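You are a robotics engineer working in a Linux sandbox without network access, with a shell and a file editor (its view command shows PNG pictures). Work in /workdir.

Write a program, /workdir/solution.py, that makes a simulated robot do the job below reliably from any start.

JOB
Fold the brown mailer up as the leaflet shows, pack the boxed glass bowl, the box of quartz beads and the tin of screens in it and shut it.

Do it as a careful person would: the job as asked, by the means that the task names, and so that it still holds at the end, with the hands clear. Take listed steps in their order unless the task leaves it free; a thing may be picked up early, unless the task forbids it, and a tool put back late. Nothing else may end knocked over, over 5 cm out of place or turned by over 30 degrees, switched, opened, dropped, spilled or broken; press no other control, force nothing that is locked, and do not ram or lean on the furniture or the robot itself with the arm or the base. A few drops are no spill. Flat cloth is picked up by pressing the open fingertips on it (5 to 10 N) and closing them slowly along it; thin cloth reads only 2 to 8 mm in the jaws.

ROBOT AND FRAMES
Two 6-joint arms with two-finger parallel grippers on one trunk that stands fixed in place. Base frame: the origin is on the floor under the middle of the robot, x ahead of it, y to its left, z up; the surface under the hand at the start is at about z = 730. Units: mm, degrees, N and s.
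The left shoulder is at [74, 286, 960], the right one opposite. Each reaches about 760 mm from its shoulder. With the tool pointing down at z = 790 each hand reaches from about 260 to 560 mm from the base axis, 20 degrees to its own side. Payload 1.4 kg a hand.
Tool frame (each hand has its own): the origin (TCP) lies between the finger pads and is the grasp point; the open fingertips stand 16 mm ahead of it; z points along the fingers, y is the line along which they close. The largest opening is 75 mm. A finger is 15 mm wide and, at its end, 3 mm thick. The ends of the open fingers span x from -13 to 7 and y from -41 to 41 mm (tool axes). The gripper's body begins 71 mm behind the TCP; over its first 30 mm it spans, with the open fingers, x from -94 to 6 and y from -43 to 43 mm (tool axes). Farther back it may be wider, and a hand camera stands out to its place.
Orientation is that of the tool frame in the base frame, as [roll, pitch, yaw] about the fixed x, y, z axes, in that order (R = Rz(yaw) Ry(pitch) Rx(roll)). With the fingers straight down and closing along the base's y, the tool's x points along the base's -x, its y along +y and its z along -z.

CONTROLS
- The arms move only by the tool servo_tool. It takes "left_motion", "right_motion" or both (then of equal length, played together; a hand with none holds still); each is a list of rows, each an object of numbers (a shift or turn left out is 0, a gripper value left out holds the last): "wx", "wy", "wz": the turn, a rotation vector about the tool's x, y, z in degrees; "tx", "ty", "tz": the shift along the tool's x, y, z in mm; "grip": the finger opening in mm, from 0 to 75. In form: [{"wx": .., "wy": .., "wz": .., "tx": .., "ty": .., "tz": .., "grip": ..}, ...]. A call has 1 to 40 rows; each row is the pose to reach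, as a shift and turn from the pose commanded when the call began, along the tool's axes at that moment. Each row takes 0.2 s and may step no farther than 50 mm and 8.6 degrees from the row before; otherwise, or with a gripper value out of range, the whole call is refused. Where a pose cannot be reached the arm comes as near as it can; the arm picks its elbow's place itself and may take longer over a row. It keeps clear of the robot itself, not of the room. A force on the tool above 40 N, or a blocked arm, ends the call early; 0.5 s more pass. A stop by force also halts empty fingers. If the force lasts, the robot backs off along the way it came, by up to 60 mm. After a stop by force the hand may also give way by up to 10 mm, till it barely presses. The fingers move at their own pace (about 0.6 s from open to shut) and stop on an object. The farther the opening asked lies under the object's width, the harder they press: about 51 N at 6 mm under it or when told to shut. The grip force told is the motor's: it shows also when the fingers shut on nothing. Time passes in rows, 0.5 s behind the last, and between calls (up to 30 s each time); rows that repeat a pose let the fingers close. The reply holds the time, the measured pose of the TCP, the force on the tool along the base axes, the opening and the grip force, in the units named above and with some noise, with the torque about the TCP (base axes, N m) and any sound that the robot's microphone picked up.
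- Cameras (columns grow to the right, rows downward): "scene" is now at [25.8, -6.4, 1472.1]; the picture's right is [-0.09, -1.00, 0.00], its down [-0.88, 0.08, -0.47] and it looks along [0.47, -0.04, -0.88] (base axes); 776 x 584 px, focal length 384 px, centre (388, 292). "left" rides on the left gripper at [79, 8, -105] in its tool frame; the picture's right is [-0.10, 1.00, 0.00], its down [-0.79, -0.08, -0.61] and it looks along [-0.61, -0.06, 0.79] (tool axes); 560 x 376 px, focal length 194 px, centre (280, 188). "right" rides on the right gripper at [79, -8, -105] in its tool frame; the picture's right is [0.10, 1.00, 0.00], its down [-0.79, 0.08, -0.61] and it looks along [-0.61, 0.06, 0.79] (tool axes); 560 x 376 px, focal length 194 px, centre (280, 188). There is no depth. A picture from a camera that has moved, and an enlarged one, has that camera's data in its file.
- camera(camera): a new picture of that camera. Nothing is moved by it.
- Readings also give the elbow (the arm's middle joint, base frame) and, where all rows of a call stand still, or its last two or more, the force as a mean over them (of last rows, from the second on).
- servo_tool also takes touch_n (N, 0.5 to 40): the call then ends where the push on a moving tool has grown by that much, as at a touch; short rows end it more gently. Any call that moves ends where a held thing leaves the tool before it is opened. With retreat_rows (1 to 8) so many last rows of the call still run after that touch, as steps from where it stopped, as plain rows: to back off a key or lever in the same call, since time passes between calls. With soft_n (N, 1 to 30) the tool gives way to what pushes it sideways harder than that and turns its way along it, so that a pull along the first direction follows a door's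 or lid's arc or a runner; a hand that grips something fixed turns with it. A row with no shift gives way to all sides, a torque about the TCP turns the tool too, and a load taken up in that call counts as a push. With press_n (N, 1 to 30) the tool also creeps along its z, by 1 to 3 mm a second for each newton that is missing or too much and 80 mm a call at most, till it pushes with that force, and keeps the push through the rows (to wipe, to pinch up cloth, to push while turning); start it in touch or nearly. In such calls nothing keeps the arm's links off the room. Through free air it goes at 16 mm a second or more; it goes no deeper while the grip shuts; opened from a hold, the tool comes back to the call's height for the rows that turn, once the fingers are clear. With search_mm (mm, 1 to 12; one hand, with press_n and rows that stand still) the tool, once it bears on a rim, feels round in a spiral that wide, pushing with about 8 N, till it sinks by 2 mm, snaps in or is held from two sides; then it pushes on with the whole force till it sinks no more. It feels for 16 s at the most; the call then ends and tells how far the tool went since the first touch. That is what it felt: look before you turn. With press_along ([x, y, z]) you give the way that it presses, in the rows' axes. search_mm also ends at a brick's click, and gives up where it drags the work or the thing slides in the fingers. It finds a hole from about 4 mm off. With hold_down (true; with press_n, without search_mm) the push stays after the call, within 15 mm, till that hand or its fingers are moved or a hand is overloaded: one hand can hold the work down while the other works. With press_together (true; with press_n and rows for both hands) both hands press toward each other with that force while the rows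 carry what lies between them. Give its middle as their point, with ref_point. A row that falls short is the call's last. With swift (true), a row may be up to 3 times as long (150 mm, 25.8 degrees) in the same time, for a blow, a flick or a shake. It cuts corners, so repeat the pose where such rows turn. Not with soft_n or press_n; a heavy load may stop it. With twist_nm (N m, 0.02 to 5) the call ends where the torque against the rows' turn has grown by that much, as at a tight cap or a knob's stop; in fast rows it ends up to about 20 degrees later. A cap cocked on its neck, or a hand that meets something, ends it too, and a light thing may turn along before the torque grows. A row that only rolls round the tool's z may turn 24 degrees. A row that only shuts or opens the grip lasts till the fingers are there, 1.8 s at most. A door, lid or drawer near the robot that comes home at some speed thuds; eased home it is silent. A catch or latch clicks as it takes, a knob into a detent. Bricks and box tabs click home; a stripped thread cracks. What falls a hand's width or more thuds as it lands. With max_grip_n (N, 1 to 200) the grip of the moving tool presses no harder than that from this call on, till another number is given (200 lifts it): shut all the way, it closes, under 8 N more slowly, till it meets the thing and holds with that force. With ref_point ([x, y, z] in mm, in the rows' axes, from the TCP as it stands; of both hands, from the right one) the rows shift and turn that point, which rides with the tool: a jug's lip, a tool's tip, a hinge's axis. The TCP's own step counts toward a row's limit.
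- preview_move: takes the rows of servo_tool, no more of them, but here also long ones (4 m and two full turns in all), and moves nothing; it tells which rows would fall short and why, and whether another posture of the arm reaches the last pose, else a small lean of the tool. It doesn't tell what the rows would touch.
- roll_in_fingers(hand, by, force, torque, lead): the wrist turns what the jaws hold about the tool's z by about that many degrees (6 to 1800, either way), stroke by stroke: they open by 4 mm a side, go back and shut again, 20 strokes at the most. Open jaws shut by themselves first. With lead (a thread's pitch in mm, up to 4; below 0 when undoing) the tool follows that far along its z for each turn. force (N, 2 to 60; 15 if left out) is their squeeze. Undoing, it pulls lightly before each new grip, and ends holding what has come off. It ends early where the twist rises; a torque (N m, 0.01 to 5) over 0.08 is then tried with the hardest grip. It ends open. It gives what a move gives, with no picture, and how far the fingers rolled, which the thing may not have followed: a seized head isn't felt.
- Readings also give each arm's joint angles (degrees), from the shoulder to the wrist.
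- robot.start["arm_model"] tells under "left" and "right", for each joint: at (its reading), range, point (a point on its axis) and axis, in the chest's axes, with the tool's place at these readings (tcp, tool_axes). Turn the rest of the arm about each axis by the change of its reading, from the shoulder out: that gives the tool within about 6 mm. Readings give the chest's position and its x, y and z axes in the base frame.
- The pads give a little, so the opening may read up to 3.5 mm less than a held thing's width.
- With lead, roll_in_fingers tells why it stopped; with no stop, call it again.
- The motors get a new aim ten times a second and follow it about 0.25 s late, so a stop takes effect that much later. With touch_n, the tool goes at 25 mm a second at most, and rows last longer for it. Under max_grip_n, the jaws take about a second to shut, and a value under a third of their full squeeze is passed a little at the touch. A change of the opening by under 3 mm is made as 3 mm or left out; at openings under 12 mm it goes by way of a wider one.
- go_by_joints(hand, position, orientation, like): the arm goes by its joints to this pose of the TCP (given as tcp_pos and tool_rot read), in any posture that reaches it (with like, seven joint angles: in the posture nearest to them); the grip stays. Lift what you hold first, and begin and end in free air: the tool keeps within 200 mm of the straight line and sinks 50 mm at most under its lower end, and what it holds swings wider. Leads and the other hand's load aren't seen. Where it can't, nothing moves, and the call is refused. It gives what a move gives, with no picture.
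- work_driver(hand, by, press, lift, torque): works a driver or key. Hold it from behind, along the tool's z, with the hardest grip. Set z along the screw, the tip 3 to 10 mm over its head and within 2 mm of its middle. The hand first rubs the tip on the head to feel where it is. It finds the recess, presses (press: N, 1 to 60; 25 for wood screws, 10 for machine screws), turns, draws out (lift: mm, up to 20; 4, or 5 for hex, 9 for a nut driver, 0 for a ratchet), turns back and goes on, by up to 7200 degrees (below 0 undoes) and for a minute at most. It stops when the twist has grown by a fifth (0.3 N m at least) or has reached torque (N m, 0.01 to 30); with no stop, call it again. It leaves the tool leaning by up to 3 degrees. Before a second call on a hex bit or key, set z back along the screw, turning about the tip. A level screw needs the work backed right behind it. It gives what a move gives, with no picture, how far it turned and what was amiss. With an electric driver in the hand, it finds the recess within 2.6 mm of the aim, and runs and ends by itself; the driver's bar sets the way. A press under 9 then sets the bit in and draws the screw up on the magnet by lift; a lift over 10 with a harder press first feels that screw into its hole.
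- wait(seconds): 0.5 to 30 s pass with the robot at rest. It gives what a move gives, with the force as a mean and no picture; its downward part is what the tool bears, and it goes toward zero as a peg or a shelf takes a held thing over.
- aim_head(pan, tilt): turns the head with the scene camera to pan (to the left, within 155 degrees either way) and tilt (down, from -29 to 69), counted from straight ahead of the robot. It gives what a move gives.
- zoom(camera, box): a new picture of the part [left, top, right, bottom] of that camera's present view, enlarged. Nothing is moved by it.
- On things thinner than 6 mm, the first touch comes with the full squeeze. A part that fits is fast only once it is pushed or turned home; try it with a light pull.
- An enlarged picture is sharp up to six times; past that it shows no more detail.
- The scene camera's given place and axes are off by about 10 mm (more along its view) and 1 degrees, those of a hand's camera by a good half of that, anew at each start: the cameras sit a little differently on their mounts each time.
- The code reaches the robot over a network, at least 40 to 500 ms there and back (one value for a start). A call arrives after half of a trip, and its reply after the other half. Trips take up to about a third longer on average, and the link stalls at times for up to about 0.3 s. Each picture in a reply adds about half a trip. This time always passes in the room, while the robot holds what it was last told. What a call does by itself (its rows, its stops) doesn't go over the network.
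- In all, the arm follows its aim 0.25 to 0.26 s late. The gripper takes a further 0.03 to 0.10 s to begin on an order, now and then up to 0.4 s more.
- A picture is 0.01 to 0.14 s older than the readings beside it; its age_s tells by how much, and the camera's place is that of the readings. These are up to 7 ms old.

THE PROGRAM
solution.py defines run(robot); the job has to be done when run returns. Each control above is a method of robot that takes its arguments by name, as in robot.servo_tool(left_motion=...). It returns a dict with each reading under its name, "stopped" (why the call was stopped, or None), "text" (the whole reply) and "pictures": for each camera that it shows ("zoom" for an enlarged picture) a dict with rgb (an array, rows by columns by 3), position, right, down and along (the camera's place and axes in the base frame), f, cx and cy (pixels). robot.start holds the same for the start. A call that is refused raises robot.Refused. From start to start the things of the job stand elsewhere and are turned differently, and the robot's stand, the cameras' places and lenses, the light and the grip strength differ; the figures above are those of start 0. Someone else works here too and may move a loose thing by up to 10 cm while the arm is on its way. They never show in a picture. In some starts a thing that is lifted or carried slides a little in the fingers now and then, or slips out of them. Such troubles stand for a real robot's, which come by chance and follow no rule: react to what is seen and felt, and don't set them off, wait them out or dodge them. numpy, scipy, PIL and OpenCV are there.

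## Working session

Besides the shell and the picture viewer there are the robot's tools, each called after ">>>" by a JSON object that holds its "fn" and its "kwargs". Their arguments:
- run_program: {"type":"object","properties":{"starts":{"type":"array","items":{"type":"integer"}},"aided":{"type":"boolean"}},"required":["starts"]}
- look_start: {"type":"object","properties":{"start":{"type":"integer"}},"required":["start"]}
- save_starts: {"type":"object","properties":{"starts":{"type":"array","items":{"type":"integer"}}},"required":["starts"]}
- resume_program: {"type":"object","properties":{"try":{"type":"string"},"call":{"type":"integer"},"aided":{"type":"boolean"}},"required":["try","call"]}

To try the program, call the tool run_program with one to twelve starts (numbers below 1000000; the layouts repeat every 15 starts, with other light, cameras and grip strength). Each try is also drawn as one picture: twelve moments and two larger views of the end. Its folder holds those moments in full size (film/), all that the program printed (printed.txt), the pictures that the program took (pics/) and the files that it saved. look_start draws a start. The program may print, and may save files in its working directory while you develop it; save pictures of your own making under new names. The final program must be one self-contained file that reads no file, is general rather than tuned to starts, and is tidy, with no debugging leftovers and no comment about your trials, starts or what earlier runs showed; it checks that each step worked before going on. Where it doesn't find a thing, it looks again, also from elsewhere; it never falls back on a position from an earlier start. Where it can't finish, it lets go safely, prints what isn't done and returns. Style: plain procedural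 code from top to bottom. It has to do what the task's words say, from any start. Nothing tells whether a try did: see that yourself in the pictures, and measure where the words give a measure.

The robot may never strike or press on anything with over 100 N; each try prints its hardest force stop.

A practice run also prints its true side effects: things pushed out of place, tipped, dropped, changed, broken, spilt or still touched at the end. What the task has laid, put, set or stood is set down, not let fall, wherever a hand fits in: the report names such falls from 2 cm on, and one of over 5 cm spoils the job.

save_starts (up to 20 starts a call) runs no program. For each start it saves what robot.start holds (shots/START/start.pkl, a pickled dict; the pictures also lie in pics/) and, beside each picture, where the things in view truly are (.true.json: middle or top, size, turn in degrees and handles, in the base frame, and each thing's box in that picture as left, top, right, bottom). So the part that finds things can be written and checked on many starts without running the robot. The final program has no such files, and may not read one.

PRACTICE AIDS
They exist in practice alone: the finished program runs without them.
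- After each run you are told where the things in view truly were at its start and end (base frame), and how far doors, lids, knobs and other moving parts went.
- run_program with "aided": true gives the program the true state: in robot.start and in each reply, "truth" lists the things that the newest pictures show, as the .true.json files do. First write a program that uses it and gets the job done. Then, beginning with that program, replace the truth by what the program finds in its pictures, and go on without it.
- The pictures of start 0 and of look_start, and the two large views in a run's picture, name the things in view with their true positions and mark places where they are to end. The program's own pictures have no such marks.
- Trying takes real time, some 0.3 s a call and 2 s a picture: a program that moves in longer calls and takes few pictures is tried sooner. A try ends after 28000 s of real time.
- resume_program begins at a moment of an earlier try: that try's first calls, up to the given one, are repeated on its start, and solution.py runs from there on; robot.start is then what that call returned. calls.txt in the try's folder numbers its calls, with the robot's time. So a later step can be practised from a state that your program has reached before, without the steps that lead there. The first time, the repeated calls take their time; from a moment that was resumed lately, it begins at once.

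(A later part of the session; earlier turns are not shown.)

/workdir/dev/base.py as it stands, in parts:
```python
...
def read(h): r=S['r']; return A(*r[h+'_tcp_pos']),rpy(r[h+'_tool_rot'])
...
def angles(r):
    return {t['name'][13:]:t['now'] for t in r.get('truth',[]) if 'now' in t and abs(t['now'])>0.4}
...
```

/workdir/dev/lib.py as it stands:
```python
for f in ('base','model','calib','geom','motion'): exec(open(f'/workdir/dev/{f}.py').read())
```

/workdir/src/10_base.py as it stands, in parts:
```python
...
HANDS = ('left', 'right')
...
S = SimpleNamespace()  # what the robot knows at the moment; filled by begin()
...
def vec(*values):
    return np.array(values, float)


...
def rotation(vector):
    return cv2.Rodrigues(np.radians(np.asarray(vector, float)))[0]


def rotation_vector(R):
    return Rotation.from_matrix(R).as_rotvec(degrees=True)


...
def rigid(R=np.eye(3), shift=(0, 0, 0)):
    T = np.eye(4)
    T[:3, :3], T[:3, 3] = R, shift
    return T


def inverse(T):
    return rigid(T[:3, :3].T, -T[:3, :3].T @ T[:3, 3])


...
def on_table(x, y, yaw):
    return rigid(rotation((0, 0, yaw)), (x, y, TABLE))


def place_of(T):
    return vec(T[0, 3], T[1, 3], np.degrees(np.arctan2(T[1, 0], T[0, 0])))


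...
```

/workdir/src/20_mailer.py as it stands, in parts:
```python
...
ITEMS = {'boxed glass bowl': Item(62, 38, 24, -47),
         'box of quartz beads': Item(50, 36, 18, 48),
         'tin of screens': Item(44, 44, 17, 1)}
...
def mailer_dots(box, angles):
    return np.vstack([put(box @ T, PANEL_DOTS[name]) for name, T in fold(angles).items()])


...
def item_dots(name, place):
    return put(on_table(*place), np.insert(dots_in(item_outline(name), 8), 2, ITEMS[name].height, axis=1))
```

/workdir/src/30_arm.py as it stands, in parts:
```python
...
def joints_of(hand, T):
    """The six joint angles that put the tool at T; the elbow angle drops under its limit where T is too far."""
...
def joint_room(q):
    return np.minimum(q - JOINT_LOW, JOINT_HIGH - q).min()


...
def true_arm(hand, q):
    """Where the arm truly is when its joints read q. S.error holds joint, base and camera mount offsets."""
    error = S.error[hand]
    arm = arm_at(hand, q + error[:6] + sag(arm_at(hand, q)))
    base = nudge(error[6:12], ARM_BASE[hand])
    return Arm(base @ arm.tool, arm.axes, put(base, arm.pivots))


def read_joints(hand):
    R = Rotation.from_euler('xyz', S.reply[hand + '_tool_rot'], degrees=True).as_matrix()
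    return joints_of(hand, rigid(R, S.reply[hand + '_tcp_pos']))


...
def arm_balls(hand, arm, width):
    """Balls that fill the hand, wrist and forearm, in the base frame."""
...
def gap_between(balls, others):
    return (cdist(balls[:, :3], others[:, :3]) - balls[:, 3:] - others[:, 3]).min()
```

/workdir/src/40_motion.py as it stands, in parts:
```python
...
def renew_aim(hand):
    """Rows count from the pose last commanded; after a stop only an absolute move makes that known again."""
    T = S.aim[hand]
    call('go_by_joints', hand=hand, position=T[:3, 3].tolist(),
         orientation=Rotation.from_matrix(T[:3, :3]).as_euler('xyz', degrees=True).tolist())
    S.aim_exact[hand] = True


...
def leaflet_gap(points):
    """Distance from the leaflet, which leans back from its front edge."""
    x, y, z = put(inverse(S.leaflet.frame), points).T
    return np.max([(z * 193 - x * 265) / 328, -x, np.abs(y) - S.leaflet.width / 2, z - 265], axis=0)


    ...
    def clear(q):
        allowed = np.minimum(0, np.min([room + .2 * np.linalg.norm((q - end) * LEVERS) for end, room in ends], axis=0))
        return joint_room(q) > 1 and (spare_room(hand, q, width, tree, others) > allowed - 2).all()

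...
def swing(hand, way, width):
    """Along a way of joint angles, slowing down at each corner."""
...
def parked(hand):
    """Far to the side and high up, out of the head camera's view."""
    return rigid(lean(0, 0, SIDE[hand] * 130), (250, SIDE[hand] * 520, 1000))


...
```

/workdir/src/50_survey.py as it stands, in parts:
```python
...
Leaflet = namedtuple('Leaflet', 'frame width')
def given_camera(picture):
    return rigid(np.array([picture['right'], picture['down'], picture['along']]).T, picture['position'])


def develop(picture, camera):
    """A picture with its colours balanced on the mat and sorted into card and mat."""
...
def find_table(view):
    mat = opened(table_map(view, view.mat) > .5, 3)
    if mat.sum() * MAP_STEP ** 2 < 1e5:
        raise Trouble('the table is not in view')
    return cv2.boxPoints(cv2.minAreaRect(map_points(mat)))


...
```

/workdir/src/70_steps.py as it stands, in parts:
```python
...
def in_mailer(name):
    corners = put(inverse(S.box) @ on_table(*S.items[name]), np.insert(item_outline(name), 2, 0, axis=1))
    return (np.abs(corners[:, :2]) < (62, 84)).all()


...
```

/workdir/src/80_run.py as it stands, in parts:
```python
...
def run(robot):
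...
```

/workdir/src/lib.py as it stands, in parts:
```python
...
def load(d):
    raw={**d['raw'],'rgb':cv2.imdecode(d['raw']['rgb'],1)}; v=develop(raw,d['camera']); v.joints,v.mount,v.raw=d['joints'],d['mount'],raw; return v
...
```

```bash
cd /workdir; sed -n 331,616p src/70_steps.py; cat src/80_run.py
```

```text
def roll_of(hand):
    return S.angles[f'{hand} top'] + S.angles[f'{hand} inner']


def roll_side_wall(hand):
    """Raises the outer wall with one finger and rolls the inner wall over the ears, opening the jaws around both."""
    s, start, rolled = SIDE[hand], S.angles[f'{hand} outer'], roll_of(hand)

    def push(outer, roll, along, width=0, off=3, force=0):
        angles, total = side_angles(hand, outer, roll), outer + roll
        R = lean(s * ramp(total, 20, 90, 90, 125, 150, 155, 200, 180), ramp(total, 15, 45, 90, 27, 150, 19, 200, 16),
                 s * ramp(total, 0, 150, 90, 180))
        point = on_panel(f'{hand} inner', angles, (ramp(total, 30, -10, 80, -28), s * (168.3 + along)), off)
        return pose(R, point, width, fold(angles)[f'{hand} inner'][:3, 2] * force,
                    vec(0, np.sign(-s * R[1, 1]) * width / 2, 16))

    if rolled < 30:
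        travel(hand, push(start + 20, 0, 100))
        go(hand, push(start, 0, 82, 0, 12), push(start, 0, 50, 0, 12), step=12)
        go(hand, *[push(a, 0, ramp(a, 20, 50, 60, 25), 0, 3, 1.5) for a in np.linspace(start, 86, 11)],
           push(86, 8, 45, 10, 4, 1.5), step=6)
        rolled = 10
    else:
        travel(hand, push(start, rolled, 45, 70, 40))
        go(hand, push(start, rolled, 45, 70, 6), push(91, rolled, 45, 70, 4), step=8)
    go(hand, *[push(91, roll, 45, ramp(roll, 10, 10, 55, 70), ramp(roll, 0, 4, 90, 1), 3)
               for roll in np.arange(rolled, 121, 10)],
       *[push(90, roll, 45, ramp(roll, 120, 70, 140, 45, 155, 32), 0) for roll in (130, 140, 148, 155)], step=5)


def seat_side_wall(hand):
    """Squeezes the double wall flat and presses it down, so that its tabs go into the slots."""
    for _ in range(4):
        go(hand, *[wall_grip(hand, 26, 6)] * 2, *[wall_grip(hand, 0, 8)] * 6, step=5, max_grip_n=200)
        if jaws(hand) < 10.5:
            break
    go(hand, *[wall_grip(hand, 0, 8)] * 5, max_grip_n=6)
    go(hand, *[wall_grip(hand, 0, rise) for rise in (6, 4, 2, 0, -2, -2)])
    go(hand, *[wall_grip(hand, 30, 2)] * 4, max_grip_n=200)
    go(hand, shifted(wall_grip(hand, 30), (-15, 0, 70)))
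    S.angles.update(side_angles(hand, 89.5, 180))


def press_side_wall(hand):
    p = pose(lean(180, 15, SIDE[hand] * 100), (-15, SIDE[hand] * 93, 66))
    travel(hand, shifted(p, (-10, 0, 25)))
    go(hand, shifted(p, (0, 0, 6)), step=12)
    go(hand, pushing(p, 0, 0, -8), pushing(p, 0, 0, -20), pushing(p, 0, 0, -20), step=3)
    go(hand, p, shifted(p, (-20, 0, 34)), step=15)


def close_right_side():
    """The left hand keeps the back wall upright and the mailer down meanwhile."""
    hold = floor_hold('right', 10)
    hold_down('right', hold, 13)
    take_lid(88)
    go('left', pushing(lid_grip(93, 0), 0, 0, -6), step=6)
    S.angles['back'] = 90
    lift_off('right', hold, 17)
    go('right', shifted(hold, (-25, -60, 127)))
    roll_side_wall('right')
    seat_side_wall('right')
    press_side_wall('right')
    leave_lid(90)


def close_left_side():
    """The right hand holds the mailer by its finished side meanwhile."""
    above = shifted(wall_grip('right', 30), (-15, 0, 70))
    travel('right', above)
    go('right', wall_grip('right', 30, 4))
    go('right', *[wall_grip('right', 0, 4)] * 3)
    go('right', pushing(wall_grip('right', 0, 4), 0, 0, -8), step=5)
    roll_side_wall('left')
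    seat_side_wall('left')
    press_side_wall('left')
    go('right', *[wall_grip('right', 30, 4)] * 4, above)


# ---------------------------------------------------------------------------------------------- packing

Grip = namedtuple('Grip', 'turn tilt size')  # turn: of the hand's lean from the item's length; size: between the jaws


def item_pose(place, grip, height, width):
    """The right hand over an item's place, `height` above where it takes it from the table."""
    x, y, yaw = place_of(inverse(S.box) @ on_table(*place))
    return pose(lean(yaw + grip.turn, grip.tilt, yaw + grip.turn), (x, y, 13 + height), width, tip=vec(0, 0, 8))


def opening_for(grip):
    return min(75, grip.size + 26)


def room_at_item(name, place, grip, tree):
    p = item_pose(place, grip, 0, opening_for(grip))
    joints = [ideal_joints('right', shifted(p, (0, 0, rise)), S.box) for rise in (0, 60)]
    room = spare_room('right', joints[0], p.width, tree, present_balls('left')) + (12, 40, 12, 0, 0, 0)
    return min(*room, *[joint_room(q) - 4 for q in joints], (p.width - grip.size) / 2)


def best_grip(name):
    item, tree = ITEMS[name], obstacle_tree(name)
    turns = range(0, 360, 30 if item.length == item.width else 90)
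    grips = [Grip(turn, tilt, item.length if turn % 180 else item.width) for turn in turns for tilt in (22, 30, 40, 50)]
    return max(grips, key=lambda grip: min(room_at_item(name, S.items[name], grip, tree), 9) - grip.tilt / 4)


def in_mailer(name):
    corners = put(inverse(S.box) @ on_table(*S.items[name]), np.insert(item_outline(name), 2, 0, axis=1))
    return (np.abs(corners[:, :2]) < (62, 84)).all()


def pick_up(name):
    """Takes an item with the right hand, after a last look at it from that hand."""
    place = find_item(name)
    for _ in range(3):
        grip = best_grip(name)
        travel('right', item_pose(place, grip, 80 if in_mailer(name) else 55, opening_for(grip)))
        seen = item_in(hand_view('right'), name, place)
        if seen is not None and np.linalg.norm((seen - place)[:2]) < 9:
            place = S.items[name] = vec(*(seen + place)[:2] / 2, place[2])
            break
        stand_by('right')
        place = find_item(name)
    else:
        raise Trouble(f'the {name} is not where it was seen')
    low = CARD * in_mailer(name)
    rim = item_pose(place, grip, low + ITEMS[name].height - 13, opening_for(grip))
    go('right', shifted(rim, (0, 0, 14)), rim, rim, step=12)
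    if miss_of('right', rim)[2] > 4.5:
        raise Trouble(f'the fingers came down on the {name}')
    go('right', item_pose(place, grip, low, opening_for(grip)), step=6)
    go('right', *[item_pose(place, grip, low, 0)] * 2, max_grip_n=25)
    if jaws('right') < 10:
        raise Trouble(f'the right hand missed the {name}')
    S.carried = name
    go('right', item_pose(place, grip, 85 if low else 28, 0), step=12)
    return grip


def check_carried():
    if jaws('right') < 10:
        name, S.carried = S.carried, None
        S.items[name] = vec(*(S.box @ tool_now('right'))[:2, 3], 0)
        raise Trouble(f'the {name} slipped out')


def put_down(place, grip, floor, height):
    """Carries the held item over a place at `height`, and sets it down on a floor that high."""
    check_carried()
    travel('right', item_pose(place, grip, height, 0))
    check_carried()
    go('right', item_pose(place, grip, floor + 12, 0), item_pose(place, grip, floor + 1, 0), step=9)
    go('right', item_pose(place, grip, floor - 1, 0))
    check_carried()
    width = min(75, jaws('right') + 10)
    go('right', *[item_pose(place, grip, floor, width)] * 3, max_grip_n=200)
    S.items[S.carried], S.carried = place, None
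    go('right', item_pose(place, grip, floor + 26, width), item_pose(place, grip, max(height, 55), width), step=14)


def in_the_way(place):
    """Whether an item there would meet the mailer or the right hand during the folding."""
    return place[1] > S.working_place[1] - 355


def set_aside(name):
    grip = pick_up(name)
    tree = obstacle_tree(name)
    spots = [vec(x, y, 180 - grip.turn) for x in range(260, 561, 15) for y in range(-500, -150, 10)]
    spots = [spot for spot in spots if not in_the_way(spot + (0, 12, 0)) and depth_in(S.table, [spot])[0] > 42
             and leaflet_gap([(*spot[:2], TABLE)])[0] > 55]
    if not spots:
        put_down(S.items[name], grip, 0, 28)
        raise Trouble(f'there is no room to set the {name} aside')

    def cost(spot):
        nearest = min([np.linalg.norm((spot - place)[:2]) for other, place in S.items.items() if other != name] + [110])
        return np.linalg.norm((spot - S.items[name])[:2]) / 4 + abs(spot[0] - 390) / 4 - 3 * nearest

    spots = sorted(spots, key=cost)[:40]
    put_down(max(spots, key=lambda spot: min(room_at_item(name, spot, grip, tree), 5)), grip, 0, 28)


def pack(name):
    """The boxes go in with their length from front to back, and the tin between them."""
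    item, grip = ITEMS[name], pick_up(name)
    berth = item.berth
    if item.length == item.width:
        edges = [put(inverse(S.box), item_dots(other, S.items[other]))[:, 1]
                 for other in ITEMS if other != name and in_mailer(other)]
        berth = np.mean([y[np.abs(y).argmin()] for y in edges]) if len(edges) == 2 else berth
    lengthwise = grip.turn % 180 or item.length == item.width
    berth += 4 * np.sign(berth) * (grip.size > item.width)
    place = place_of(S.box @ rigid(rotation((0, 0, (-90 if lengthwise else 180) - grip.turn)), (-3, berth, 0)))
    put_down(place, grip, CARD, 88)


# ---------------------------------------------------------------------------------------------- the lid

def fold_wing(hand):
    """Twists a wing past square, then slides the open jaws over wing and lid to fold it nearly flat."""
    s, name = SIDE[hand], f'{hand} wing'

    def grip(a, width=0):
        return astride(fold({**S.angles, name: a})[name], (200, s * 116), s * 45, s, width)

    def pinch(y, width, behind):
        return astride(fold(S.angles)['lid'], (189, s * y), s * 68, s, width, off=width / 2 - behind - CARD / 2)

    take_tuck(OTHER[hand])
    start = S.angles[name]
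    if start < 58:
        travel(hand, drawn_back(grip(start, 40), 62))
        go(hand, grip(start, 40))
        go(hand, *[grip(start)] * 3)
        check_grip(hand, 'wing')
        go(hand, *map(grip, np.linspace(start, 120, 13)[1:]))
        wait(4)
        go(hand, *map(grip, (108, 95, 82, 70)), *[grip(70, 24)] * 3, drawn_back(grip(70, 24), 65))
        S.angles[name] = 70
    travel(hand, pinch(135, 52, 9))
    go(hand, pinch(105, 52, 9))
    go(hand, *[pushing(pinch(*stop), 0, -s * 3, 0)
               for stop in ((85, 48, 8), (72, 41, 6), (62, 33, 4), (50, 27, 2), (37, 27, 2))], step=5)
    wait(10)
    go(hand, pinch(40, 36, 3), pinch(46, 48, 5), pinch(54, 60, 7), *[pinch(62, 75, 9)] * 2, step=8)
    go(hand, pinch(135, 75, 9), step=15)
    S.angles[name] = 90
    leave_tuck(OTHER[hand], S.angles['tuck'])


def fold_tuck():
    def steady(width):
        return pose(lean(180, 42, 180), (-18, -94.7, 42), width)

    take_tuck('left')
    travel('right', shifted(steady(30), (-50, 0, 60)))
    go('right', steady(30))
    go('right', *[steady(0)] * 3, pushing(steady(0), 0, 0, -5))
    go('left', *[pushing(tuck_grip('left', a, 0), 2, 0, 0) for a in np.linspace(S.angles['tuck'], 84, 15)[1:]])
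    wait(9)
    go('left', *[tuck_grip('left', a, 0) for a in (75, 65, 55)])
    leave_tuck('left', 55)
    S.angles['tuck'] = 48
    go('right', *[steady(30)] * 3, shifted(steady(30), (-50, 0, 60)))


def shut_lid():
    """Pinches lid and tuck flap to a V, leads the flap in behind the front wall and presses the lid home."""
    lid, tuck = S.angles['lid'], S.angles['tuck']

    def jaw_line(roll):
        return vec(cosd(roll), 0, -sind(roll))

    def pinch(lid, tuck, wider=0):
        angles, roll = {**S.angles, 'lid': lid, 'tuck': tuck}, ramp(lid, 30, 0, 72, -30)
        on_tuck, on_lid = on_panel('tuck', angles, (284, 20)), on_panel('lid', angles, (204, 20))
        normal = fold(angles)['lid'][:3, 2]
        width = min(75, (on_lid - on_tuck) @ normal / (jaw_line(roll) @ normal) + wider)
        R = rotation((0, roll, 0)) @ lean(90, ramp(lid, 10, 30, 55, 12), 90)
        return pose(R, on_tuck + jaw_line(roll) * width / 2, width, tip=vec(4, 0, 16))

    def press(lid, roll, width, force=4):
        R = rotation((0, roll, 0)) @ lean(90, 12, 90)
        return pose(R, on_panel('lid', {**S.angles, 'lid': lid}, (196, 20)), width, -force * UP,
                    vec(4, 0, 16) + R.T @ jaw_line(roll) * width / 2)

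    travel('left', shifted(pinch(lid, tuck, 16), (0, 0, 30)))
    go('left', shifted(pinch(lid, tuck, 12), (0, 0, 3)), step=8)
    stops = [(lid, a) for a in np.linspace(tuck, 112, 10)[1:]]
    stops += [(a, ramp(a, 45, 112, 58, 114)) for a in np.linspace(lid, 72, 18)[1:]]
    go('left', *[pushing(pinch(a, b, ramp(b, 50, 12, 110, 0)), 0, 0, ramp(a, 24, -5, 45, -3)) for a, b in stops], step=5)
    S.angles.update(lid=40, tuck=70)
    if miss_of('left', pinch(72, 114))[2] > 14:
        raise Trouble('the lid does not go down')
    go('left', *[press(72 + 4 * t, 20 * t - 30, ramp(t, 0, pinch(72, 114).width, 1, 75)) for t in np.linspace(0, 1, 9)],
       press(80, -3, 75), press(85, 5, 75), press(90, 5, 75), press(91, 5, 75, 10), step=4)
    wait(14)
    go('left', press(90, 5, 75, 0), shifted(press(90, 5, 75), (0, 0, 70)))
    S.angles.update(lid=90, tuck=90)


# ---------------------------------------------------------------------------------------------- the job

class Unfinished(Exception):
    """A step could not be done."""


def begin(robot):
    S.robot, S.reply = robot, robot.start
    S.aim, S.aim_exact = {}, {}
    S.error = {hand: np.zeros(18) for hand in HANDS}
    S.views = {hand: [] for hand in HANDS}
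    S.start_view = {hand: hand_picture(hand, robot.start['pictures'][hand]) for hand in HANDS}
    S.angles = {name: 0 for name in PANELS if name != 'floor'}
    S.loose, S.items, S.carried = set(), {}, None
    for hand in HANDS:
        take_reading_as_aim(hand)


def let_go():
    """Sets down what is carried, opens the jaws and draws both hands back."""
    for hand in HANDS:
        try:
            here = Pose(tool_now(hand), 0, TIP, None)
            if S.carried and hand == 'right' and jaws(hand) > 10:
                here = shifted(here, (0, 0, 8 - put(here.frame, TIP)[2]))
                go(hand, here, step=8)
            if put(here.frame, TIP)[2] < 290 and np.linalg.norm(here.frame[:2, 3]) < 320 or S.carried:
                here = here._replace(width=min(75, jaws(hand) + 24 * (jaws(hand) > .8)))
                go(hand, here, here, here, shifted(drawn_back(here, 40), (0, 0, 15)), step=10, max_grip_n=200)
        except Trouble as trouble:
            print(f'While letting go: {trouble}')
    S.carried = None


def achieve(what, act, done, guesses=(), tries=3, hands=()):
    """Does a step and looks at the result, until `done` holds; after the last try `done` may be lenient."""
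    for left in reversed(range(tries)):
        try:
            act()
        except Trouble as trouble:
            print(f'While trying to {what}: {trouble}')
            let_go()
        try:
            stand_by()
            look(guesses, hands)
            if done(left == 0):
                return
        except Trouble as trouble:
            print(f'After trying to {what}: {trouble}')
    raise Unfinished(what)


def keep_at(goal):
    if not lies_at(goal):
        achieve('move the mailer', lambda: move_mailer(goal), lambda last: last or lies_at(goal), tries=2)


def get_ready():
    """Finds everything, learns the arms' errors, and makes room for the folding."""
    survey()
    view = table_view()
    S.items = {name: place for name in ITEMS if (place := item_in(view, name)) is not None}
    calibrate(6)
    S.working_place = working_place(115)
    for name in sorted(ITEMS, key=lambda name: -find_item(name)[1]):
        if in_the_way(S.items[name]):
            achieve(f'set the {name} aside', lambda: set_aside(name), lambda last: not in_the_way(find_item(name)) or last)
    look()
    if prising_room(place_of(S.box)) < 0:
        achieve('slide the blank within reach', slide_blank, lambda last: prising_room(place_of(S.box)) > -4 * last, tries=6)
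    calibrate(5)


def fold_walls():
    S.loose.add('back')
    achieve('raise the back wall', raise_back_wall, lambda last: S.angles['back'] > 70,
            angles_between('back', 0, 90), tries=5)
    S.loose.add('front')
    achieve('crease the front wall', lambda: break_front_crease(S.working_place), lambda last: S.angles['front'] > 9,
            angles_between('front', 0, 40))
    keep_at(S.working_place)
    S.loose |= {'left front ear', 'right front ear'}
    achieve('raise the front wall', raise_front_wall, lambda last: S.angles['front'] > (72 if last else 81),
            angles_between('front', 0, 95))


def fold_all_ears():
    for hand in ('right', 'left'):
        ears = [f'{hand} front ear', f'{hand} back ear']
        keep_at(S.working_place)
        S.loose |= set(ears)
        achieve(f'fold the {hand} ears in', lambda: fold_ears(hand), lambda last: min(map(S.angles.get, ears)) > 66 - 8 * last,
                [guess for ear in ears for guess in angles_between(ear, -30, 110)])


def fold_side_walls():
    for hand in HANDS:
        name = f'{hand} outer'
        keep_at(S.working_place)
        S.loose.add(name)
        achieve(f'crease the {hand} side wall', lambda: break_side_crease(hand), lambda last: S.angles[name] > 9,
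                angles_between(name, 0, 30))
    for hand, act in (('right', close_right_side), ('left', close_left_side)):
        keep_at(S.working_place)
        guesses = [side_angles(hand, outer, roll) for outer in (16, *range(40, 91, 10)) for roll in range(0, 181, 20)]
        achieve(f'lock the {hand} side wall', act, lambda last: roll_of(hand) > 160 and S.angles[f'{hand} outer'] > 82, guesses)
        S.angles.update({**side_angles(hand, 89.5, 180), f'{hand} front ear': 89.5, f'{hand} back ear': 89.5})
        S.loose = {name for name in S.loose if not name.startswith(hand)}
    S.angles.update(front=89, back=89)
    S.loose = set()


def pack_items():
    keep_at(working_place(10))
    for name in ITEMS:
        achieve(f'pack the {name}', lambda: pack(name), lambda last: find_item(name) is not None and in_mailer(name), tries=4)


def close_mailer():
    keep_at(working_place(10))
    for hand in HANDS:
        name = f'{hand} wing'
        S.loose.add(name)
        achieve(f'fold the {hand} wing', lambda: fold_wing(hand), lambda last: S.angles[name] > (78 if last else 86),
                angles_between(name, 0, 110))
    S.loose |= {'tuck', 'lid'}
    achieve('fold the tuck flap', fold_tuck, lambda last: S.angles['tuck'] > 38, angles_between('tuck', 0, 70))
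    guesses = [{'lid': lid, 'tuck': tuck} for lid in range(0, 91, 6) for tuck in (50, 70, 90)]
    achieve('shut the lid', shut_lid, lambda last: S.angles['lid'] > 85, guesses, hands=HANDS)


def run(robot):
    begin(robot)
    try:
        get_ready()
        fold_walls()
        fold_all_ears()
        fold_side_walls()
        pack_items()
        close_mailer()
        print('The mailer is folded, packed and shut.')
    except Unfinished as step:
        print(f'Not done: could not {step}, nor do what follows it.')
    except Trouble as trouble:
        print(f'Not done: {trouble}.')
        let_go()
```

```bash
cd /workdir; cat src/90_dev.py src/95_exp.py src/lib.py; cat dev/dry.py | head -80; ls runs | tail -5; ls runs/082_start4; ls shots/0 shots/0/pics
```

```text
# ================================================================ DEV ONLY
import pickle, time, traceback, sys
np.set_printoptions(precision=1,suppress=True,linewidth=200)
D=SimpleNamespace(n=0,truth={},ang={},box=None,told={},toldb=None,log=open('log.txt','w'),t0=time.time(),things={},calls=[])
def log(*a): print(*a,file=D.log,flush=True)
def both(*a): print(*a); log(*a)
NAMES={'front wall':'front','back wall':'back','lid':'lid','tuck flap':'tuck'}
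for _h in HANDS: NAMES.update({f'{_h} {k}':f'{_h} {v}' for k,v in (('front ear','front ear'),('back ear','back ear'),('outer wall','outer'),('wall top','top'),('inner wall','inner'),('lid wing','wing'))})
def short(n): return ''.join(w[0] for w in n.split()).replace('l','L',1).replace('r','R',1) if ' ' in n else n
def absorb(r):
    t={t['name']:t for t in r.get('truth',[])}; D.truth=t or D.truth
    D.ang.update({NAMES[k[13:]]:v['now'] for k,v in t.items() if 'now' in v and k[13:] in NAMES})
    if 'brown mailer' in t:
        m=t['brown mailer']; pts=[((0,0),m['centre'])]+[(p,t['brown mailer '+n]['pivot']) for n,p in (('front wall',(-61.5,0)),('back wall',(61.5,0)),('left outer wall',(0,98)),('right outer wall',(0,-98))) if 'brown mailer '+n in t]
        y=m['yaw']+90; R=rotation((0,0,y))[:2,:2]; c=np.mean([np.array(q[:2])-R@p for p,q in pts],0)
        if len(pts)>3:
            a=np.array([p for p,q in pts],float); b=np.array([q[:2] for p,q in pts],float); a-=a.mean(0); b-=b.mean(0); y2=np.degrees(np.arctan2((a[:,0]*b[:,1]-a[:,1]*b[:,0]).sum(),(a*b).sum())); y+=np.clip(wrap(y2-y),-.5,.5)*.6
        D.box=vec(*c,wrap(y)); D.tilt=m['tilt']
    for n in list(ITEMS)+['mailer leaflet']:
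        if n in t:
            p=vec(*t[n]['centre'],t[n]['yaw'],t[n]['tilt']); o=D.things.get(n); D.things[n]=p
            if o is not None and np.linalg.norm((p-o)[:3])>3 and S.__dict__.get('carried')!=n: both('THING MOVED',D.n,n,o,p,site())
def site(k=3): return '<'.join([f'{f.name}:{f.lineno}' for f in traceback.extract_stack()[::-1] if f.filename.endswith('solution.py') and f.lineno<DEV_LINE and f.name not in ('call','play','go','swing','<lambda>','achieve','run')][:k])
DEV_LINE=sys._getframe().f_lineno-30
_call=call
def call(name,**kw):
    try: r=_call(name,**kw)
    except Trouble as e: both('REFUSED',D.n,site(),str(e)[:200]); raise
    D.n+=1; absorb(r)
    ex=[l[:110] for l in r['text'].split('\n') if l and not l.startswith(('left_','right_','chest','head','clock','left joints','right joints','stops so','truth'))]
    if ex and name in('servo_tool','wait','go_by_joints'): log('   !',D.n,*ex)
    if r.get('stopped'): both('STOP',D.n,site(),r['stopped'][:70])
    return r
def state():
    ch={k:v for k,v in D.ang.items() if abs(v-D.told.get(k,0))>1.4}; D.told.update(ch); s=' '.join(f'{short(k)}={v:.0f}' for k,v in ch.items())
    if D.box is not None and (D.toldb is None or np.abs(D.box-D.toldb).max()>1.3): D.toldb=D.box; s+=f' box{D.box.round()}'+(f't{D.tilt}' if D.tilt else '')
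    return s
_go,_travel,_wait=go,travel,wait
def go(hand,*poses,**kw):
    room=min(joint_room(ideal_joints(hand,p,S.box)) for p in poses)
    try: _go(hand,*poses,**kw)
    finally:
        p=poses[-1]; log(D.n,site(1),hand[0],put(p.frame,p.tip).round().astype(int),'e',miss_of(hand,p).round().astype(int),'F',(S.box[:3,:3].T@S.reply[hand+'_ft_force']).round().astype(int),f'w{jaws(hand):.1f}',state(),f'ROOM{room:.0f}' if room<2 else '')
def travel(hand,p):
    t=time.time(); _travel(hand,p); s=state()
    if s or time.time()-t>4: log(D.n,'travel',site(2),hand[0],s,f'{time.time()-t:.0f}s')
def wait(seconds):
    _wait(seconds); s=state()
    if s: log(D.n,'wait',s)
def keep(name,obj): pickle.dump(obj,open(name+'.pkl','wb'))
_develop=develop
def develop(picture,camera):
    v=_develop(picture,camera); v.raw={k:picture[k] for k in ('rgb','position','right','down','along','f','cx','cy')}; return v
def light(v): return dict(raw={**v.raw,'rgb':cv2.imencode('.png',v.raw['rgb'])[1]},camera=v.camera,joints=getattr(v,'joints',None),mount=getattr(v,'mount',None))
def slide(goal,X,spin,N=12,mu=.7):
    h='left'; P=lambda z,F=None:pose(lean(0,0,spin),(X,0,z),75,F); a=place_of(S.box)
    travel(h,P(40)); go(h,P(10),P(3,vec(0,0,-N)),step=6); tg=[]; c=vec(X,0,0)
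    for t in np.linspace(0,1,12):
        B=on_table(*(a+(goal-a)*t)); B2=on_table(*(a+(goal-a)*(t+.01))); v=B[:3,:3].T@unit(put(B2,c)-put(B,c))
        tg.append((arm_at(h,joints_for(h,P(3,v*N*mu+(0,0,-N)),B)).tool,75))
    play(h,tg,6); S.box=B; both('e',miss_of(h,P(3)),D.box); go(h,P(3,vec(0,0,-N/2)),P(8),P(40),step=5); both(goal,D.box); S.box=on_table(*D.box)
def run(robot):
    begin(robot); absorb(robot.start); survey(); both(place_of(S.box),D.box,S.table.round().tolist(),place_of(S.leaflet.frame),D.things.get('mailer leaflet'))
    data=[light(S.overview)]
    calibrate(5); both('t',round(time.time()-D.t0),place_of(S.box),D.box,S.error,[len(v) for v in S.views.values()])
    scene_view()
    for n in ITEMS: data.append(light(close_view(D.things[n][:3]+np.array([(70,70,0),(-70,-70,0)]))))
    keep('data',(data,D.things,D.box,{h:[light(v) for v in S.views[h]] for h in HANDS}))
    for n in ITEMS: S.items[n]=D.things[n][[0,1,3]]
    goal=vec(385,245,15)
    for i in range(2): slide(goal,40,150)
    both('t',round(time.time()-D.t0))
import glob,time,pickle,json,sys
for f in sorted(glob.glob('/workdir/src/[1-8]*.py')): exec(compile(open(f).read(),f,'exec'))
np.set_printoptions(precision=1,suppress=True,linewidth=200)
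def load(d):
    raw={**d['raw'],'rgb':cv2.imdecode(d['raw']['rgb'],1)}; v=develop(raw,d['camera']); v.joints,v.mount,v.raw=d['joints'],d['mount'],raw; return v
def show(ims,cols=3,w=520):
    ims=[cv2.resize(np.ascontiguousarray(i),(w,int(w*.72)),interpolation=cv2.INTER_AREA) for i in ims]; ims+=[ims[0]*0]*(-len(ims)%cols)
    cv2.imwrite('/tmp/a.png',np.vstack([np.hstack(ims[i:i+cols]) for i in range(0,len(ims),cols)])[...,::-1])
# dry run of the ops with an ideal robot: margins only
exec(open('/workdir/dev/lib.py').read()); exec(open('/workdir/dev/seq.py').read())
class Fake:
    def __init__(s): s.P={h:PARK[h] for h in HANDS}; s.w={h:0 for h in HANDS}; s.tr=[]; s.start=s.reply()
    def reply(s):
        r={'stopped':None,'text':'','pictures':{}}
        for h in HANDS: r.update({h+'_tcp_pos':s.P[h][0],h+'_tool_rot':to_rpy(s.P[h][1]),h+'_width':s.w[h],h+'_ft_force':[0,0,0]})
        return r
    def servo_tool(s,**kw):
        P0=dict(s.P); n=len(kw.get('left_motion') or kw.get('right_motion')); tag=[f.name for f in traceback.extract_stack() if f.name in OPS][-1:]
        for i in range(n):
            for h in HANDS:
                if h+'_motion' in kw:
                    d=kw[h+'_motion'][i]; P,R=P0[h]; s.P[h]=(P+R@A(d['tx'],d['ty'],d['tz']),R@Ro.from_rotvec([d['wx'],d['wy'],d['wz']],degrees=True).as_matrix()); s.w[h]=d.get('grip',s.w[h])
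            if i%3==0 or i==n-1: s.tr.append((dict(s.P),dict(s.w),len(LOG)))
        return s.reply()
    def wait(s,**k): return s.reply()
    zoom=camera=wait
OPS=()
_on,_lp,_go=on,lp,go; TAG={}; KEEP=[]; CARD={}
def on(panel,a,p,d=0): TAG['last']=(panel,dict(a)); return _on(panel,a,p,d)
def lp(*a,**k):
    r=_lp(*a,**k); KEEP.append(r[0])
    if 'last' in TAG: TAG[id(r[0])]=TAG.pop('last')
    return r
def go(left=None,right=None,**kw):
    for h,L in (('left',left),('right',right)):
        for p in (L if isinstance(L,list) else [L] if L else []):
            if id(p[0]) in TAG and CARD.get('on'):
                n,a=TAG[id(p[0])]; a={**S['ang'],**a}
                for k,v in card_gaps(h,S['B'],p[0],p[1],a,16).items():
                    k=h[0]+'~'+k; v+=4
                    if k not in CARD or v<CARD[k][0]: CARD[k]=(v,len(LOG))
    return _go(left,right,**kw)
def truth_frame(): return S['B']
def zoom_at(*a): pass
def dry(tag,f,ang0,Bs,near=10):
    import io,contextlib
    for b in Bs:
        R=Fake(); S.clear(); S['cmd']={}; LOG.clear(); begin(R); S['err']={h:np.zeros(18) for h in HANDS}; S['B']=box_frame(*b); S['ang']=dict(ang0)
        with contextlib.redirect_stdout(io.StringIO()) as out:
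            for h in HANDS: standby(h)
            R.tr=[]; LOG.clear(); TAG.clear(); CARD.clear(); CARD['on']=b==Bs[0]; f()
        o={k:(v[0]-4+5,v[1]) for k,v in CARD.items() if k!='on'}
        def low(k,v,i):
            if k not in o or v<o[k][0]: o[k]=(v,i)
        for P,w,i in R.tr:
            bl={}
            for h in HANDS:
                q,m=ik(h,*P[h]); k='q4' if abs(88-abs(q[3])-m)<.01 else 'q5' if abs(88-abs(q[4])-m)<.01 else 'q6' if abs(118-abs(q[5])-m)<.01 else 'reach'
                low(h[0]+':'+k,m,i); c=bl[h]=arm_balls(h,rigid(P[h][1],P[h][0]),w[h])
                low(h[0]+':body',(np.hypot(np.maximum(c[:,0]-150,0),np.maximum(c[:,2]-893,0))-c[:,3]).min()-12,i)
                if h=='right':
                    k=c[:,1]<10; low('xmax',560-(c[k,0]+c[k,3]-.7*(c[k,2]-c[k,3]-730)).max() if k.any() else 99,i)
            x,y=[c[c[:,3]>6.5] for c in bl.values()]; low('gap',(cdist(x[:,:3],y[:,:3])-x[:,3:]-y[:,3]).min()-12,i)
        print(tag,b,*[f'{k}={v:.0f}@{i}' for k,(v,i) in o.items() if v<near],*[l[5:] for l in out.getvalue().split('\n') if l.startswith('NEAR')][:3],sep='  ')
079_start0
080_start0
081_start0
082_start2
082_start4
calls.txt
data.pkl
film
film.png
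log.txt
pics
printed.txt
solution.py
shots/0:
pics
start.pkl

shots/0/pics:
000_left.json
000_left.png
000_left.true.json
000_right.json
000_right.png
000_right.true.json
000_scene.json
000_scene.png
000_scene.true.json
```

```bash
cd /workdir; python3 -c "
import json,glob
for s in (0,5):
    d=json.load(open(f'shots/{s}/pics/000_scene.true.json'))
    for t in d['things']:
        if 'mailer ' not in t['name'] or 'leaflet' in t['name']: print(t)
"; head -5 runs/082_start4/printed.txt; head -c 1500 runs/082_start4/calls.txt
```

```text
{'name': 'brown mailer', 'centre': [441.0, 68.0, 731.0], 'size': [196.0, 123.0, 3.0], 'yaw': -83.0, 'tilt': 0, 'foot_top_z': [730.0, 733.0], 'box': [296, 270, 390, 318]}
{'name': 'boxed glass bowl', 'centre': [322.0, -175.0, 742.0], 'size': [62.0, 38.0, 24.0], 'yaw': 13.0, 'tilt': 0, 'foot_top_z': [730.0, 754.0], 'box': [443, 306, 473, 341]}
{'name': 'box of quartz beads', 'centre': [299.0, -296.0, 739.0], 'size': [50.0, 36.0, 18.0], 'yaw': -43.0, 'tilt': 0, 'foot_top_z': [730.0, 748.0], 'box': [502, 314, 531, 344]}
{'name': 'tin of screens', 'centre': [421.0, -313.0, 739.0], 'size': [44.0, 44.0, 17.0], 'yaw': -63.0, 'tilt': 0, 'foot_top_z': [730.0, 747.0], 'box': [500, 268, 521, 288]}
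{'name': 'mailer leaflet', 'centre': [649.0, -285.0, 863.0], 'size': [420.0, 193.0, 265.0], 'yaw': -90.0, 'tilt': 0, 'foot_top_z': [730.0, 995.0], 'box': [393, 88, 601, 240]}
{'name': 'brown mailer', 'centre': [382.0, 27.0, 731.0], 'size': [196.0, 123.0, 3.0], 'yaw': -74.0, 'tilt': 0, 'foot_top_z': [730.0, 733.0], 'box': [288, 279, 379, 357]}
{'name': 'boxed glass bowl', 'centre': [311.0, -266.0, 742.0], 'size': [62.0, 38.0, 24.0], 'yaw': 35.0, 'tilt': 0, 'foot_top_z': [730.0, 754.0], 'box': [441, 299, 472, 329]}
{'name': 'box of quartz beads', 'centre': [475.0, -309.0, 739.0], 'size': [50.0, 36.0, 18.0], 'yaw': -127.0, 'tilt': 0, 'foot_top_z': [730.0, 748.0], 'box': [440, 246, 463, 266]}
{'name': 'tin of screens', 'centre': [547.0, -216.0, 739.0], 'size': [44.0, 44.0, 17.0], 'yaw': 41.0, 'tilt': 0, 'foot_top_z': [730.0, 747.0], 'box': [402, 233, 419, 250]}
[451.5 277.5  60. ] [439.7 261.9  60. ] [[256.0, 563.0], [262.0, -329.0], [810.0, -326.0], [805.0, 566.0]] [ 600.5 -105.2    1. ] None
t 204 [432.8 265.3  60. ] [439.7 262.   60. ] {'left': array([-0.3,  0.6,  0.3,  0.8,  2.6,  0.7, -0.7, -1.1, -1.7, -0.2, -1.4, -0.2, -1.9,  0.2,  5.9,  1. , -0.4,  0. ]), 'right': array([ 0.3,  0.5,  0.6,  0. , -0.3, -0.9,  0.8,  1.4,  2.5,  0.3, -1.1,  0.1,  2.2,  4.7,  4.6,  0.5, -0.2,  0.1])} [7, 5]
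e [-15.5   4.3  -1.1] [420.4 232.2  56.1]
[385. 245.  15.] [421.  232.   56.1]
e [-18.2   5.4  -1.1] [409.8 225.6  53.3]
1 4.0 s servo_tool
2 5.1 s go_by_joints
3 6.7 s wait
4 7.1 s camera
5 10.8 s servo_tool
6 11.9 s go_by_joints
7 13.3 s wait
8 13.7 s camera
9 15.4 s aim_head
10 15.8 s camera
11 16.9 s zoom
12 22.9 s servo_tool
13 24.4 s wait
14 24.8 s camera
15 33.3 s servo_tool
16 34.7 s wait
17 35.0 s camera
18 44.3 s servo_tool
19 45.7 s wait
20 46.1 s camera
21 55.3 s servo_tool
22 56.9 s servo_tool
23 58.2 s wait
24 58.6 s camera
25 66.4 s servo_tool
26 67.8 s wait
27 68.2 s camera
28 75.3 s servo_tool
29 76.7 s wait
30 77.1 s camera
31 86.7 s servo_tool
32 89.9 s servo_tool
33 91.3 s wait
34 91.8 s camera
35 99.5 s servo_tool
36 107.6 s servo_tool
37 109.0 s wait
38 109.4 s camera
39 118.8 s servo_tool
40 120.1 s servo_tool
41 121.5 s wait
42 121.9 s camera
43 131.7 s servo_tool
44 133.1 s wait
45 133.5 s camera
46 137.8 s servo_tool
47 139.2 s wait
48 139.6 s camera
49 143.6 s servo_tool
50 145.0 s wait
51 145.4 s camera
52 156.2 s servo_tool
53 156.6 s camera
54 157.2 s zoom
55 157.8 s zoom
56 158.5 s zoom
57 164.1 s servo_tool
58 166.8 s servo_tool
59 171.6 s servo_tool
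60 175.8 s servo_tool
61 178.5 s servo_tool
62 181.3 s servo_tool
63 185.8 s servo_tool
64 190.1 s servo_tool
```

```bash
cd /workdir; cat > src/dry.py <<'EOF'
# dry run with an ideal robot: python3 src/dry.py 0 1 2
exec(open('/workdir/src/lib.py').read())
import traceback
class Refused(Exception): pass
class Fake:
    Refused=Refused
    def __init__(s,start):
        s.T={h:rigid(Rotation.from_euler('xyz',start[h+'_tool_rot'],degrees=True).as_matrix(),start[h+'_tcp_pos']) for h in HANDS}
        s.w={h:75 for h in HANDS}; s.held=0; s.start=start; s.t=0; s.n=0; s.low={}
    def reply(s):
        r={'stopped':None,'text':'','pictures':{}}; s.n+=1; s.t+=.9
        for h in HANDS:
            r.update({h+'_tcp_pos':s.T[h][:3,3],h+'_tool_rot':Rotation.from_matrix(s.T[h][:3,:3]).as_euler('xyz',degrees=True),h+'_width':max(s.w[h],s.held if h=='right' and s.held else 2)})
        return r
    def note(s,k,v):
        w=[f.name for f in traceback.extract_stack() if f.filename.endswith('70_steps.py') and f.name!='<lambda>']; w='/'.join(w[:1]+w[-1:][:len(w)-1]) or 'run'
        tr=any(f.name=='travel' for f in traceback.extract_stack())
        k=(w+('T' if tr else ''),k)
        if k not in s.low or v<s.low[k]: s.low[k]=v
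    def servo_tool(s,**kw):
        T0=dict(s.T); n=len(kw.get('left_motion') or kw.get('right_motion')); assert 1<=n<=40; s.t+=.2*n
        if kw.get('max_grip_n')==25: s.held=38
        if kw.get('max_grip_n')==200: s.held=0
        for i in range(n):
            for h in HANDS:
                if h+'_motion' in kw:
                    d=kw[h+'_motion'][i]; T=T0[h]@rigid(rotation([d['wx'],d['wy'],d['wz']]),[d['tx'],d['ty'],d['tz']]); c=inverse(s.T[h])@T
                    assert np.linalg.norm(c[:3,3])<=50 and np.linalg.norm(rotation_vector(c[:3,:3]))<=8.6 and 0<=d['grip']<=75,(h,d)
                    s.T[h]=T; s.w[h]=d['grip']; s.note(h[0]+':room',joint_room(joints_of(h,T))+9)
            if (i%3==0 or i==n-1) and hasattr(S,'leaflet'):
                bl={h:arm_balls(h,true_arm(h,joints_of(h,s.T[h])),s.w[h]) for h in HANDS}
                s.note('gap',gap_between(*[b[b[:,3]>6.5] for b in bl.values()])-12)
                for h,c in bl.items():
                    if h+'_motion' in kw:
                        s.note(h[0]+':leaf',(leaflet_gap(c[:,:3])-c[:,3]).min()-5)
                        s.note(h[0]+':body',(np.hypot(np.maximum(c[:,0]-150,0),np.maximum(c[:,2]-893,0))-c[:,3]).min()-5)
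                        its=[item_dots(n_,p) for n_,p in S.items.items() if n_!=S.carried and not in_mailer(n_) and n_!=s.picking]
                        if its: s.note(h[0]+':item',(cdist(c[:,:3],np.vstack(its)).min(1)-c[:,3]).min()-5)
        if hasattr(S,'leaflet'):
            md=mailer_dots(S.box,S.angles)[::3]; s.note('box:leaf',leaflet_gap(md).min()+3)
            its=[item_dots(n_,p)*(1,1,0) for n_,p in S.items.items() if n_!=S.carried and not in_mailer(n_)]
            if its: s.note('box:item',cdist(md[md[:,2]<760]*(1,1,0),np.vstack(its)).min()-5)
        return s.reply()
    picking=None
    def wait(s,seconds): s.t+=seconds; return s.reply()
    def go_by_joints(s,hand,position,orientation): s.T[hand]=rigid(Rotation.from_euler('xyz',orientation,degrees=True).as_matrix(),position); return s.reply()
def survey():
    for hand in HANDS: swing(hand,[read_joints(hand),joints_of(hand,parked(hand))],0); renew_aim(hand)
    p=R.start['pictures']['scene']; S.table=find_table(develop(p,given_camera(p))); m=TR['brown mailer']; S.box=on_table(*m['centre'][:2],m['yaw']+90)
    l=TR['mailer leaflet']; S.leaflet=Leaflet(on_table(*l['centre'][:2],l['yaw']+90)@rigid(shift=(-96.5,0,0)),420)
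    S.items={n:vec(*TR[n]['centre'][:2],TR[n]['yaw']) for n in ITEMS}
def table_view(): pass
def item_in(view,name,near=None): return S.items[name]
def find_item(name): return S.items[name]
def hand_view(hand): wait(.5); return SimpleNamespace(joints=read_joints(hand))
def camera_from_blank(v): return 1
def fit_errors(): pass
def look(g=(),h=()):
    if S.angles['back']>70 and S.angles['front']>80 and 0: pass
    R.t+=1
_pick=pick_up
def pick_up(n): R.picking=n; return _pick(n)
_ach=achieve
def achieve(what,act,*a,**k):
    t,c,b=R.t,time.time(),place_of(S.box); inside=[n for n in ITEMS if in_mailer(n)]; B=S.box
    _ach(what,act,*a,**k); R.picking=None
    if V or 'slide' in what or 'aside' in what: print(f'  {what}: {R.t-t:.0f}s cpu {time.time()-c:.0f}',place_of(S.box),*[p for n,p in S.items.items() if n in what])
_carry=carry
def carry(*a):
    inside=[n for n in ITEMS if in_mailer(n)]; B=S.box; _carry(*a)
    for n in inside: S.items[n]=place_of(S.box@inverse(B)@on_table(*S.items[n]))
V='v' in sys.argv
for k in [int(a) for a in sys.argv[1:] if a.isdigit()]:
    st=pickle.load(open(f'/workdir/shots/{k}/start.pkl','rb')); TR={}
    for c in ('left','right','scene'): TR.update({t['name']:t for t in json.load(open(f'/workdir/shots/{k}/pics/000_{c}.true.json'))['things']})
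    S.__dict__.clear(); R=Fake(st); c=time.time(); print('== layout',k)
    try: run(R)
    except Exception: print(traceback.format_exc()[-900:])
    print(f' {R.t:.0f}s {R.n} calls cpu {time.time()-c:.0f} work',S.__dict__.get('working_place'),'; '.join(f'{w} {k}={v:.0f}' for (w,k),v in R.low.items() if v<10))
EOF
timeout 550 python3 src/dry.py 0 v
```

```text
== layout 0
  set the boxed glass bowl aside: 27s cpu 1 [441.  68.   7.] [ 395. -420.    0.]
  slide the blank within reach: 32s cpu 1 [360. 150.   7.]
Not done: could not raise the back wall, nor do what follows it.
 523s 201 calls cpu 13 work [400. 115.   0.] runT box:leaf=8; set_aside/pick_upT box:leaf=8; set_aside/pick_up box:leaf=8; set_aside/put_downT box:leaf=8; set_aside/put_down box:leaf=8; slide_blankT box:leaf=8; slide_blank box:leaf=8
```

```bash
cd /workdir; sed -i 's/^def fit_errors(): pass/def fit_errors(): pass\ndef miss_of(h,p): return np.zeros(3)/' src/dry.py; timeout 550 python3 src/dry.py 0 v
```

```text
== layout 0
  set the boxed glass bowl aside: 27s cpu 1 [441.  68.   7.] [ 395. -420.    0.]
  slide the blank within reach: 32s cpu 1 [360. 150.   7.]
  raise the back wall: 77s cpu 1 [360. 150.   7.]
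  crease the front wall: 60s cpu 1 [400. 115.   0.]
  raise the front wall: 54s cpu 1 [400. 115.   0.]
  fold the right ears in: 58s cpu 1 [400. 115.   0.]
  fold the left ears in: 57s cpu 1 [400. 115.   0.]
  crease the left side wall: 44s cpu 1 [400. 115.   0.]
  crease the right side wall: 44s cpu 1 [400. 115.   0.]
  lock the right side wall: 78s cpu 1 [400. 115.   0.]
  lock the left side wall: 60s cpu 1 [400. 115.   0.]
  move the mailer: 25s cpu 0 [400.  10.   0.]
  pack the boxed glass bowl: 31s cpu 2 [400.  10.   0.] [397. -37.   0.]
  pack the box of quartz beads: 34s cpu 2 [400.  10.   0.] [397.  58.   0.]
  pack the tin of screens: 40s cpu 2 [400.  10.   0.] [397.  11. 120.]
  fold the left wing: 65s cpu 1 [400.  10.   0.]
  fold the right wing: 65s cpu 1 [400.  10.   0.]
  fold the tuck flap: 46s cpu 1 [400.  10.   0.]
  shut the lid: 43s cpu 1 [400.  10.   0.]
The mailer is folded, packed and shut.
 1096s 352 calls cpu 25 work [400. 115.   0.] runT gap=-4; runT box:leaf=8; set_aside/pick_upT box:leaf=8; set_aside/pick_up box:leaf=8; set_aside/put_downT box:leaf=8; set_aside/put_down box:leaf=8; slide_blankT box:leaf=8; slide_blank box:leaf=8; raise_front_wall gap=7; fold_ears gap=2; close_left_side gap=-14; close_left_side/press_side_wall gap=-3; fold_tuckT r:body=8; fold_tuck r:body=8
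```

```bash
cd /workdir; grep -n "def " dev/seq.py; sed -n '/^def roll/,/^def pack/p' dev/seq.py | head -120
```

```text
2:def say_(*a):
4:def hold_side(h,x=-10,y=0,N=13): s=SIDE[h]; hold(h,(x,s*y),s*122,24,s*92,N)
5:def moved(p,d,w=None): return (rigid(t=A(*d))@p[0],p[1] if w is None else w,p[2],None)
6:def standby(h): s=SIDE[h]; hop(h,lp((-30,s*225,165),s*90,20,s*120))
7:def look(): S['B']=truth_frame()
8:def brace(h,F): return S['held',h](3,A(0,0,-S['weight',h])+F)
9:def prise(h,W,n,N,top,step):
22:def back_wall():
25:    def W(a,gap=0,up=0,F=None):
33:def tipped(axis,point,a): R=rot(axis,a); return rigid(R,A(*point)-R@A(*point))
34:def lid_grip(a,w,F=None,o=None,M=np.eye(4)):
37:def take_lid(o):
40:def hold_lid():
43:def let_lid(a):
45:def carry(goal,b0,b1):
50:def front_crease(goal):
58:def front_wall():
60:    def W(a,gap=0,up=0,F=None):
70:def ear(h,wall,top):
73:    def W(a,d=3,N=0):
82:def chain(al,th,s): n='L' if s>0 else 'R'; return {'outer'+n:al,'top'+n:th/2,'inner'+n:th/2}
83:def side_crease(h):
85:    def G(a,b,w,F=None):
94:def roll(h):
96:    def U(a,th,r,w=0,d=3,N=0):
107:def seat(h):
115:def wall_grip(h,w,z=0,F=None): return lp((-28,SIDE[h]*94.7,24+z),180,16,180,w,F=F)
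116:def front_grip(h,w,F=None): s=SIDE[h]; return lp((-61.5,s*25,30),s*90,40,s*90,w,F=F)
117:def hold_front(h):
119:def let_front(h):
122:def pack(name):
131:def shove(goal):
136:def tuck_grip(h,a,w,F=None,lid=0): s=SIDE[h]; return grasp(fold({'back':S['back'],'lid':lid,'tuck':a})['tuck'],(279,s*60),s*55,w,flip=S['flip']*s,F=F)
137:def take_tuck(h,flip=-1):
139:def let_tuck(h,a=0):
141:def wing(h,top=120,az=45):
143:    def G(a,w=0): return grasp(fold({'back':b0,name:a})[name],(200,s*116),s*az,w,flip=s)
152:def wall_hold(h,w,F=None): return lp((-18,SIDE[h]*94.7,42),180,42,180,w,F=F)
153:def tuck(h='left',top=86):
159:def shut(h='left'):
161:    def V(l,t,up=0,F=None,more=0,r=40):
171:    def P(l,lean,w,F=None,up=0):
177:def press_top(h):
def roll(h):
    s=SIDE[h]; L=LR[h]; a0=ang('outer'+L)
    def U(a,th,r,w=0,d=3,N=0):
        an=chain(a,th,s); k=a+th
        return lp(on('inner'+L,an,(ramp(k,30,-10,80,-28),s*(168.3+r)),d),s*ramp(k,20,90,90,125,150,155,200,180),ramp(k,15,45,90,27,150,19,200,16),s*ramp(k,0,150,90,180),w,out=(0,-s,0),F=fold(an)['inner'+L][:3,2]*N)
    hop(h,U(a0+20,0,100)); do(h,[U(a0,0,82,0,12),U(a0,0,50,0,12)],step=10); say_('under',h)
    for lo,A0 in ((a0,30),(30,60),(60,86)):
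        do(h,[U(a,0,ramp(a,20,50,60,25),0,3,1.5) for a in np.linspace(lo,A0,4)],step=6); say_(A0,h)
    do(h,U(86,8,45,10,4,1.5),step=6)
    for th in (20,40,60,80,100,120):
        do(h,[U(91,t,45,ramp(th,20,10,60,70),ramp(t,0,4,90,1),3) for t in (th-10,th)],step=5); say_(th,h)
    do(h,[U(90,t,45,ramp(t,120,70,140,45,155,32),0) for t in (130,140,148,155)],step=5); say_(155,h)
    seat(h)
def seat(h):
    G=lambda w,z=0,F=None:wall_grip(h,w,z,F)
    for i in range(4):
        do(h,[G(26,6)]*2+[G(0,8)]*6,step=5,max_grip_n=200); say_('hard',h); print(S['r'][h+'_width'])
        if S['r'][h+'_width']<10.5: break
    do(h,[G(0,8)]*5,max_grip_n=6); say_('eased',h)
    do(h,[G(0,z) for z in (6,4,2,0,-2,-2)]); say_('down',h); print(S['r'][h+'_width'])
    do(h,[G(30,2)]*4,max_grip_n=200); say_('open',h)
def wall_grip(h,w,z=0,F=None): return lp((-28,SIDE[h]*94.7,24+z),180,16,180,w,F=F)
def front_grip(h,w,F=None): s=SIDE[h]; return lp((-61.5,s*25,30),s*90,40,s*90,w,F=F)
def hold_front(h):
    look(); s=SIDE[h]; hop(h,moved(front_grip(h,36),(0,s*40,70))); do(h,front_grip(h,36)); do(h,[front_grip(h,0)]*4); do(h,front_grip(h,0,(0,0,-8)),step=5); say_('front grip',h)
def let_front(h):
    s=SIDE[h]; do(h,[front_grip(h,w) for w in (0,20,36,36)]); do(h,[moved(front_grip(h,36),(0,s*30,45)),moved(front_grip(h,36),(0,s*130,60))]); standby(h)
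ITEMS={'boxed glass bowl':(62,38,24,-52),'tin of screens':(44,44,17,0),'box of quartz beads':(50,36,18,51)}
def pack(name):
```

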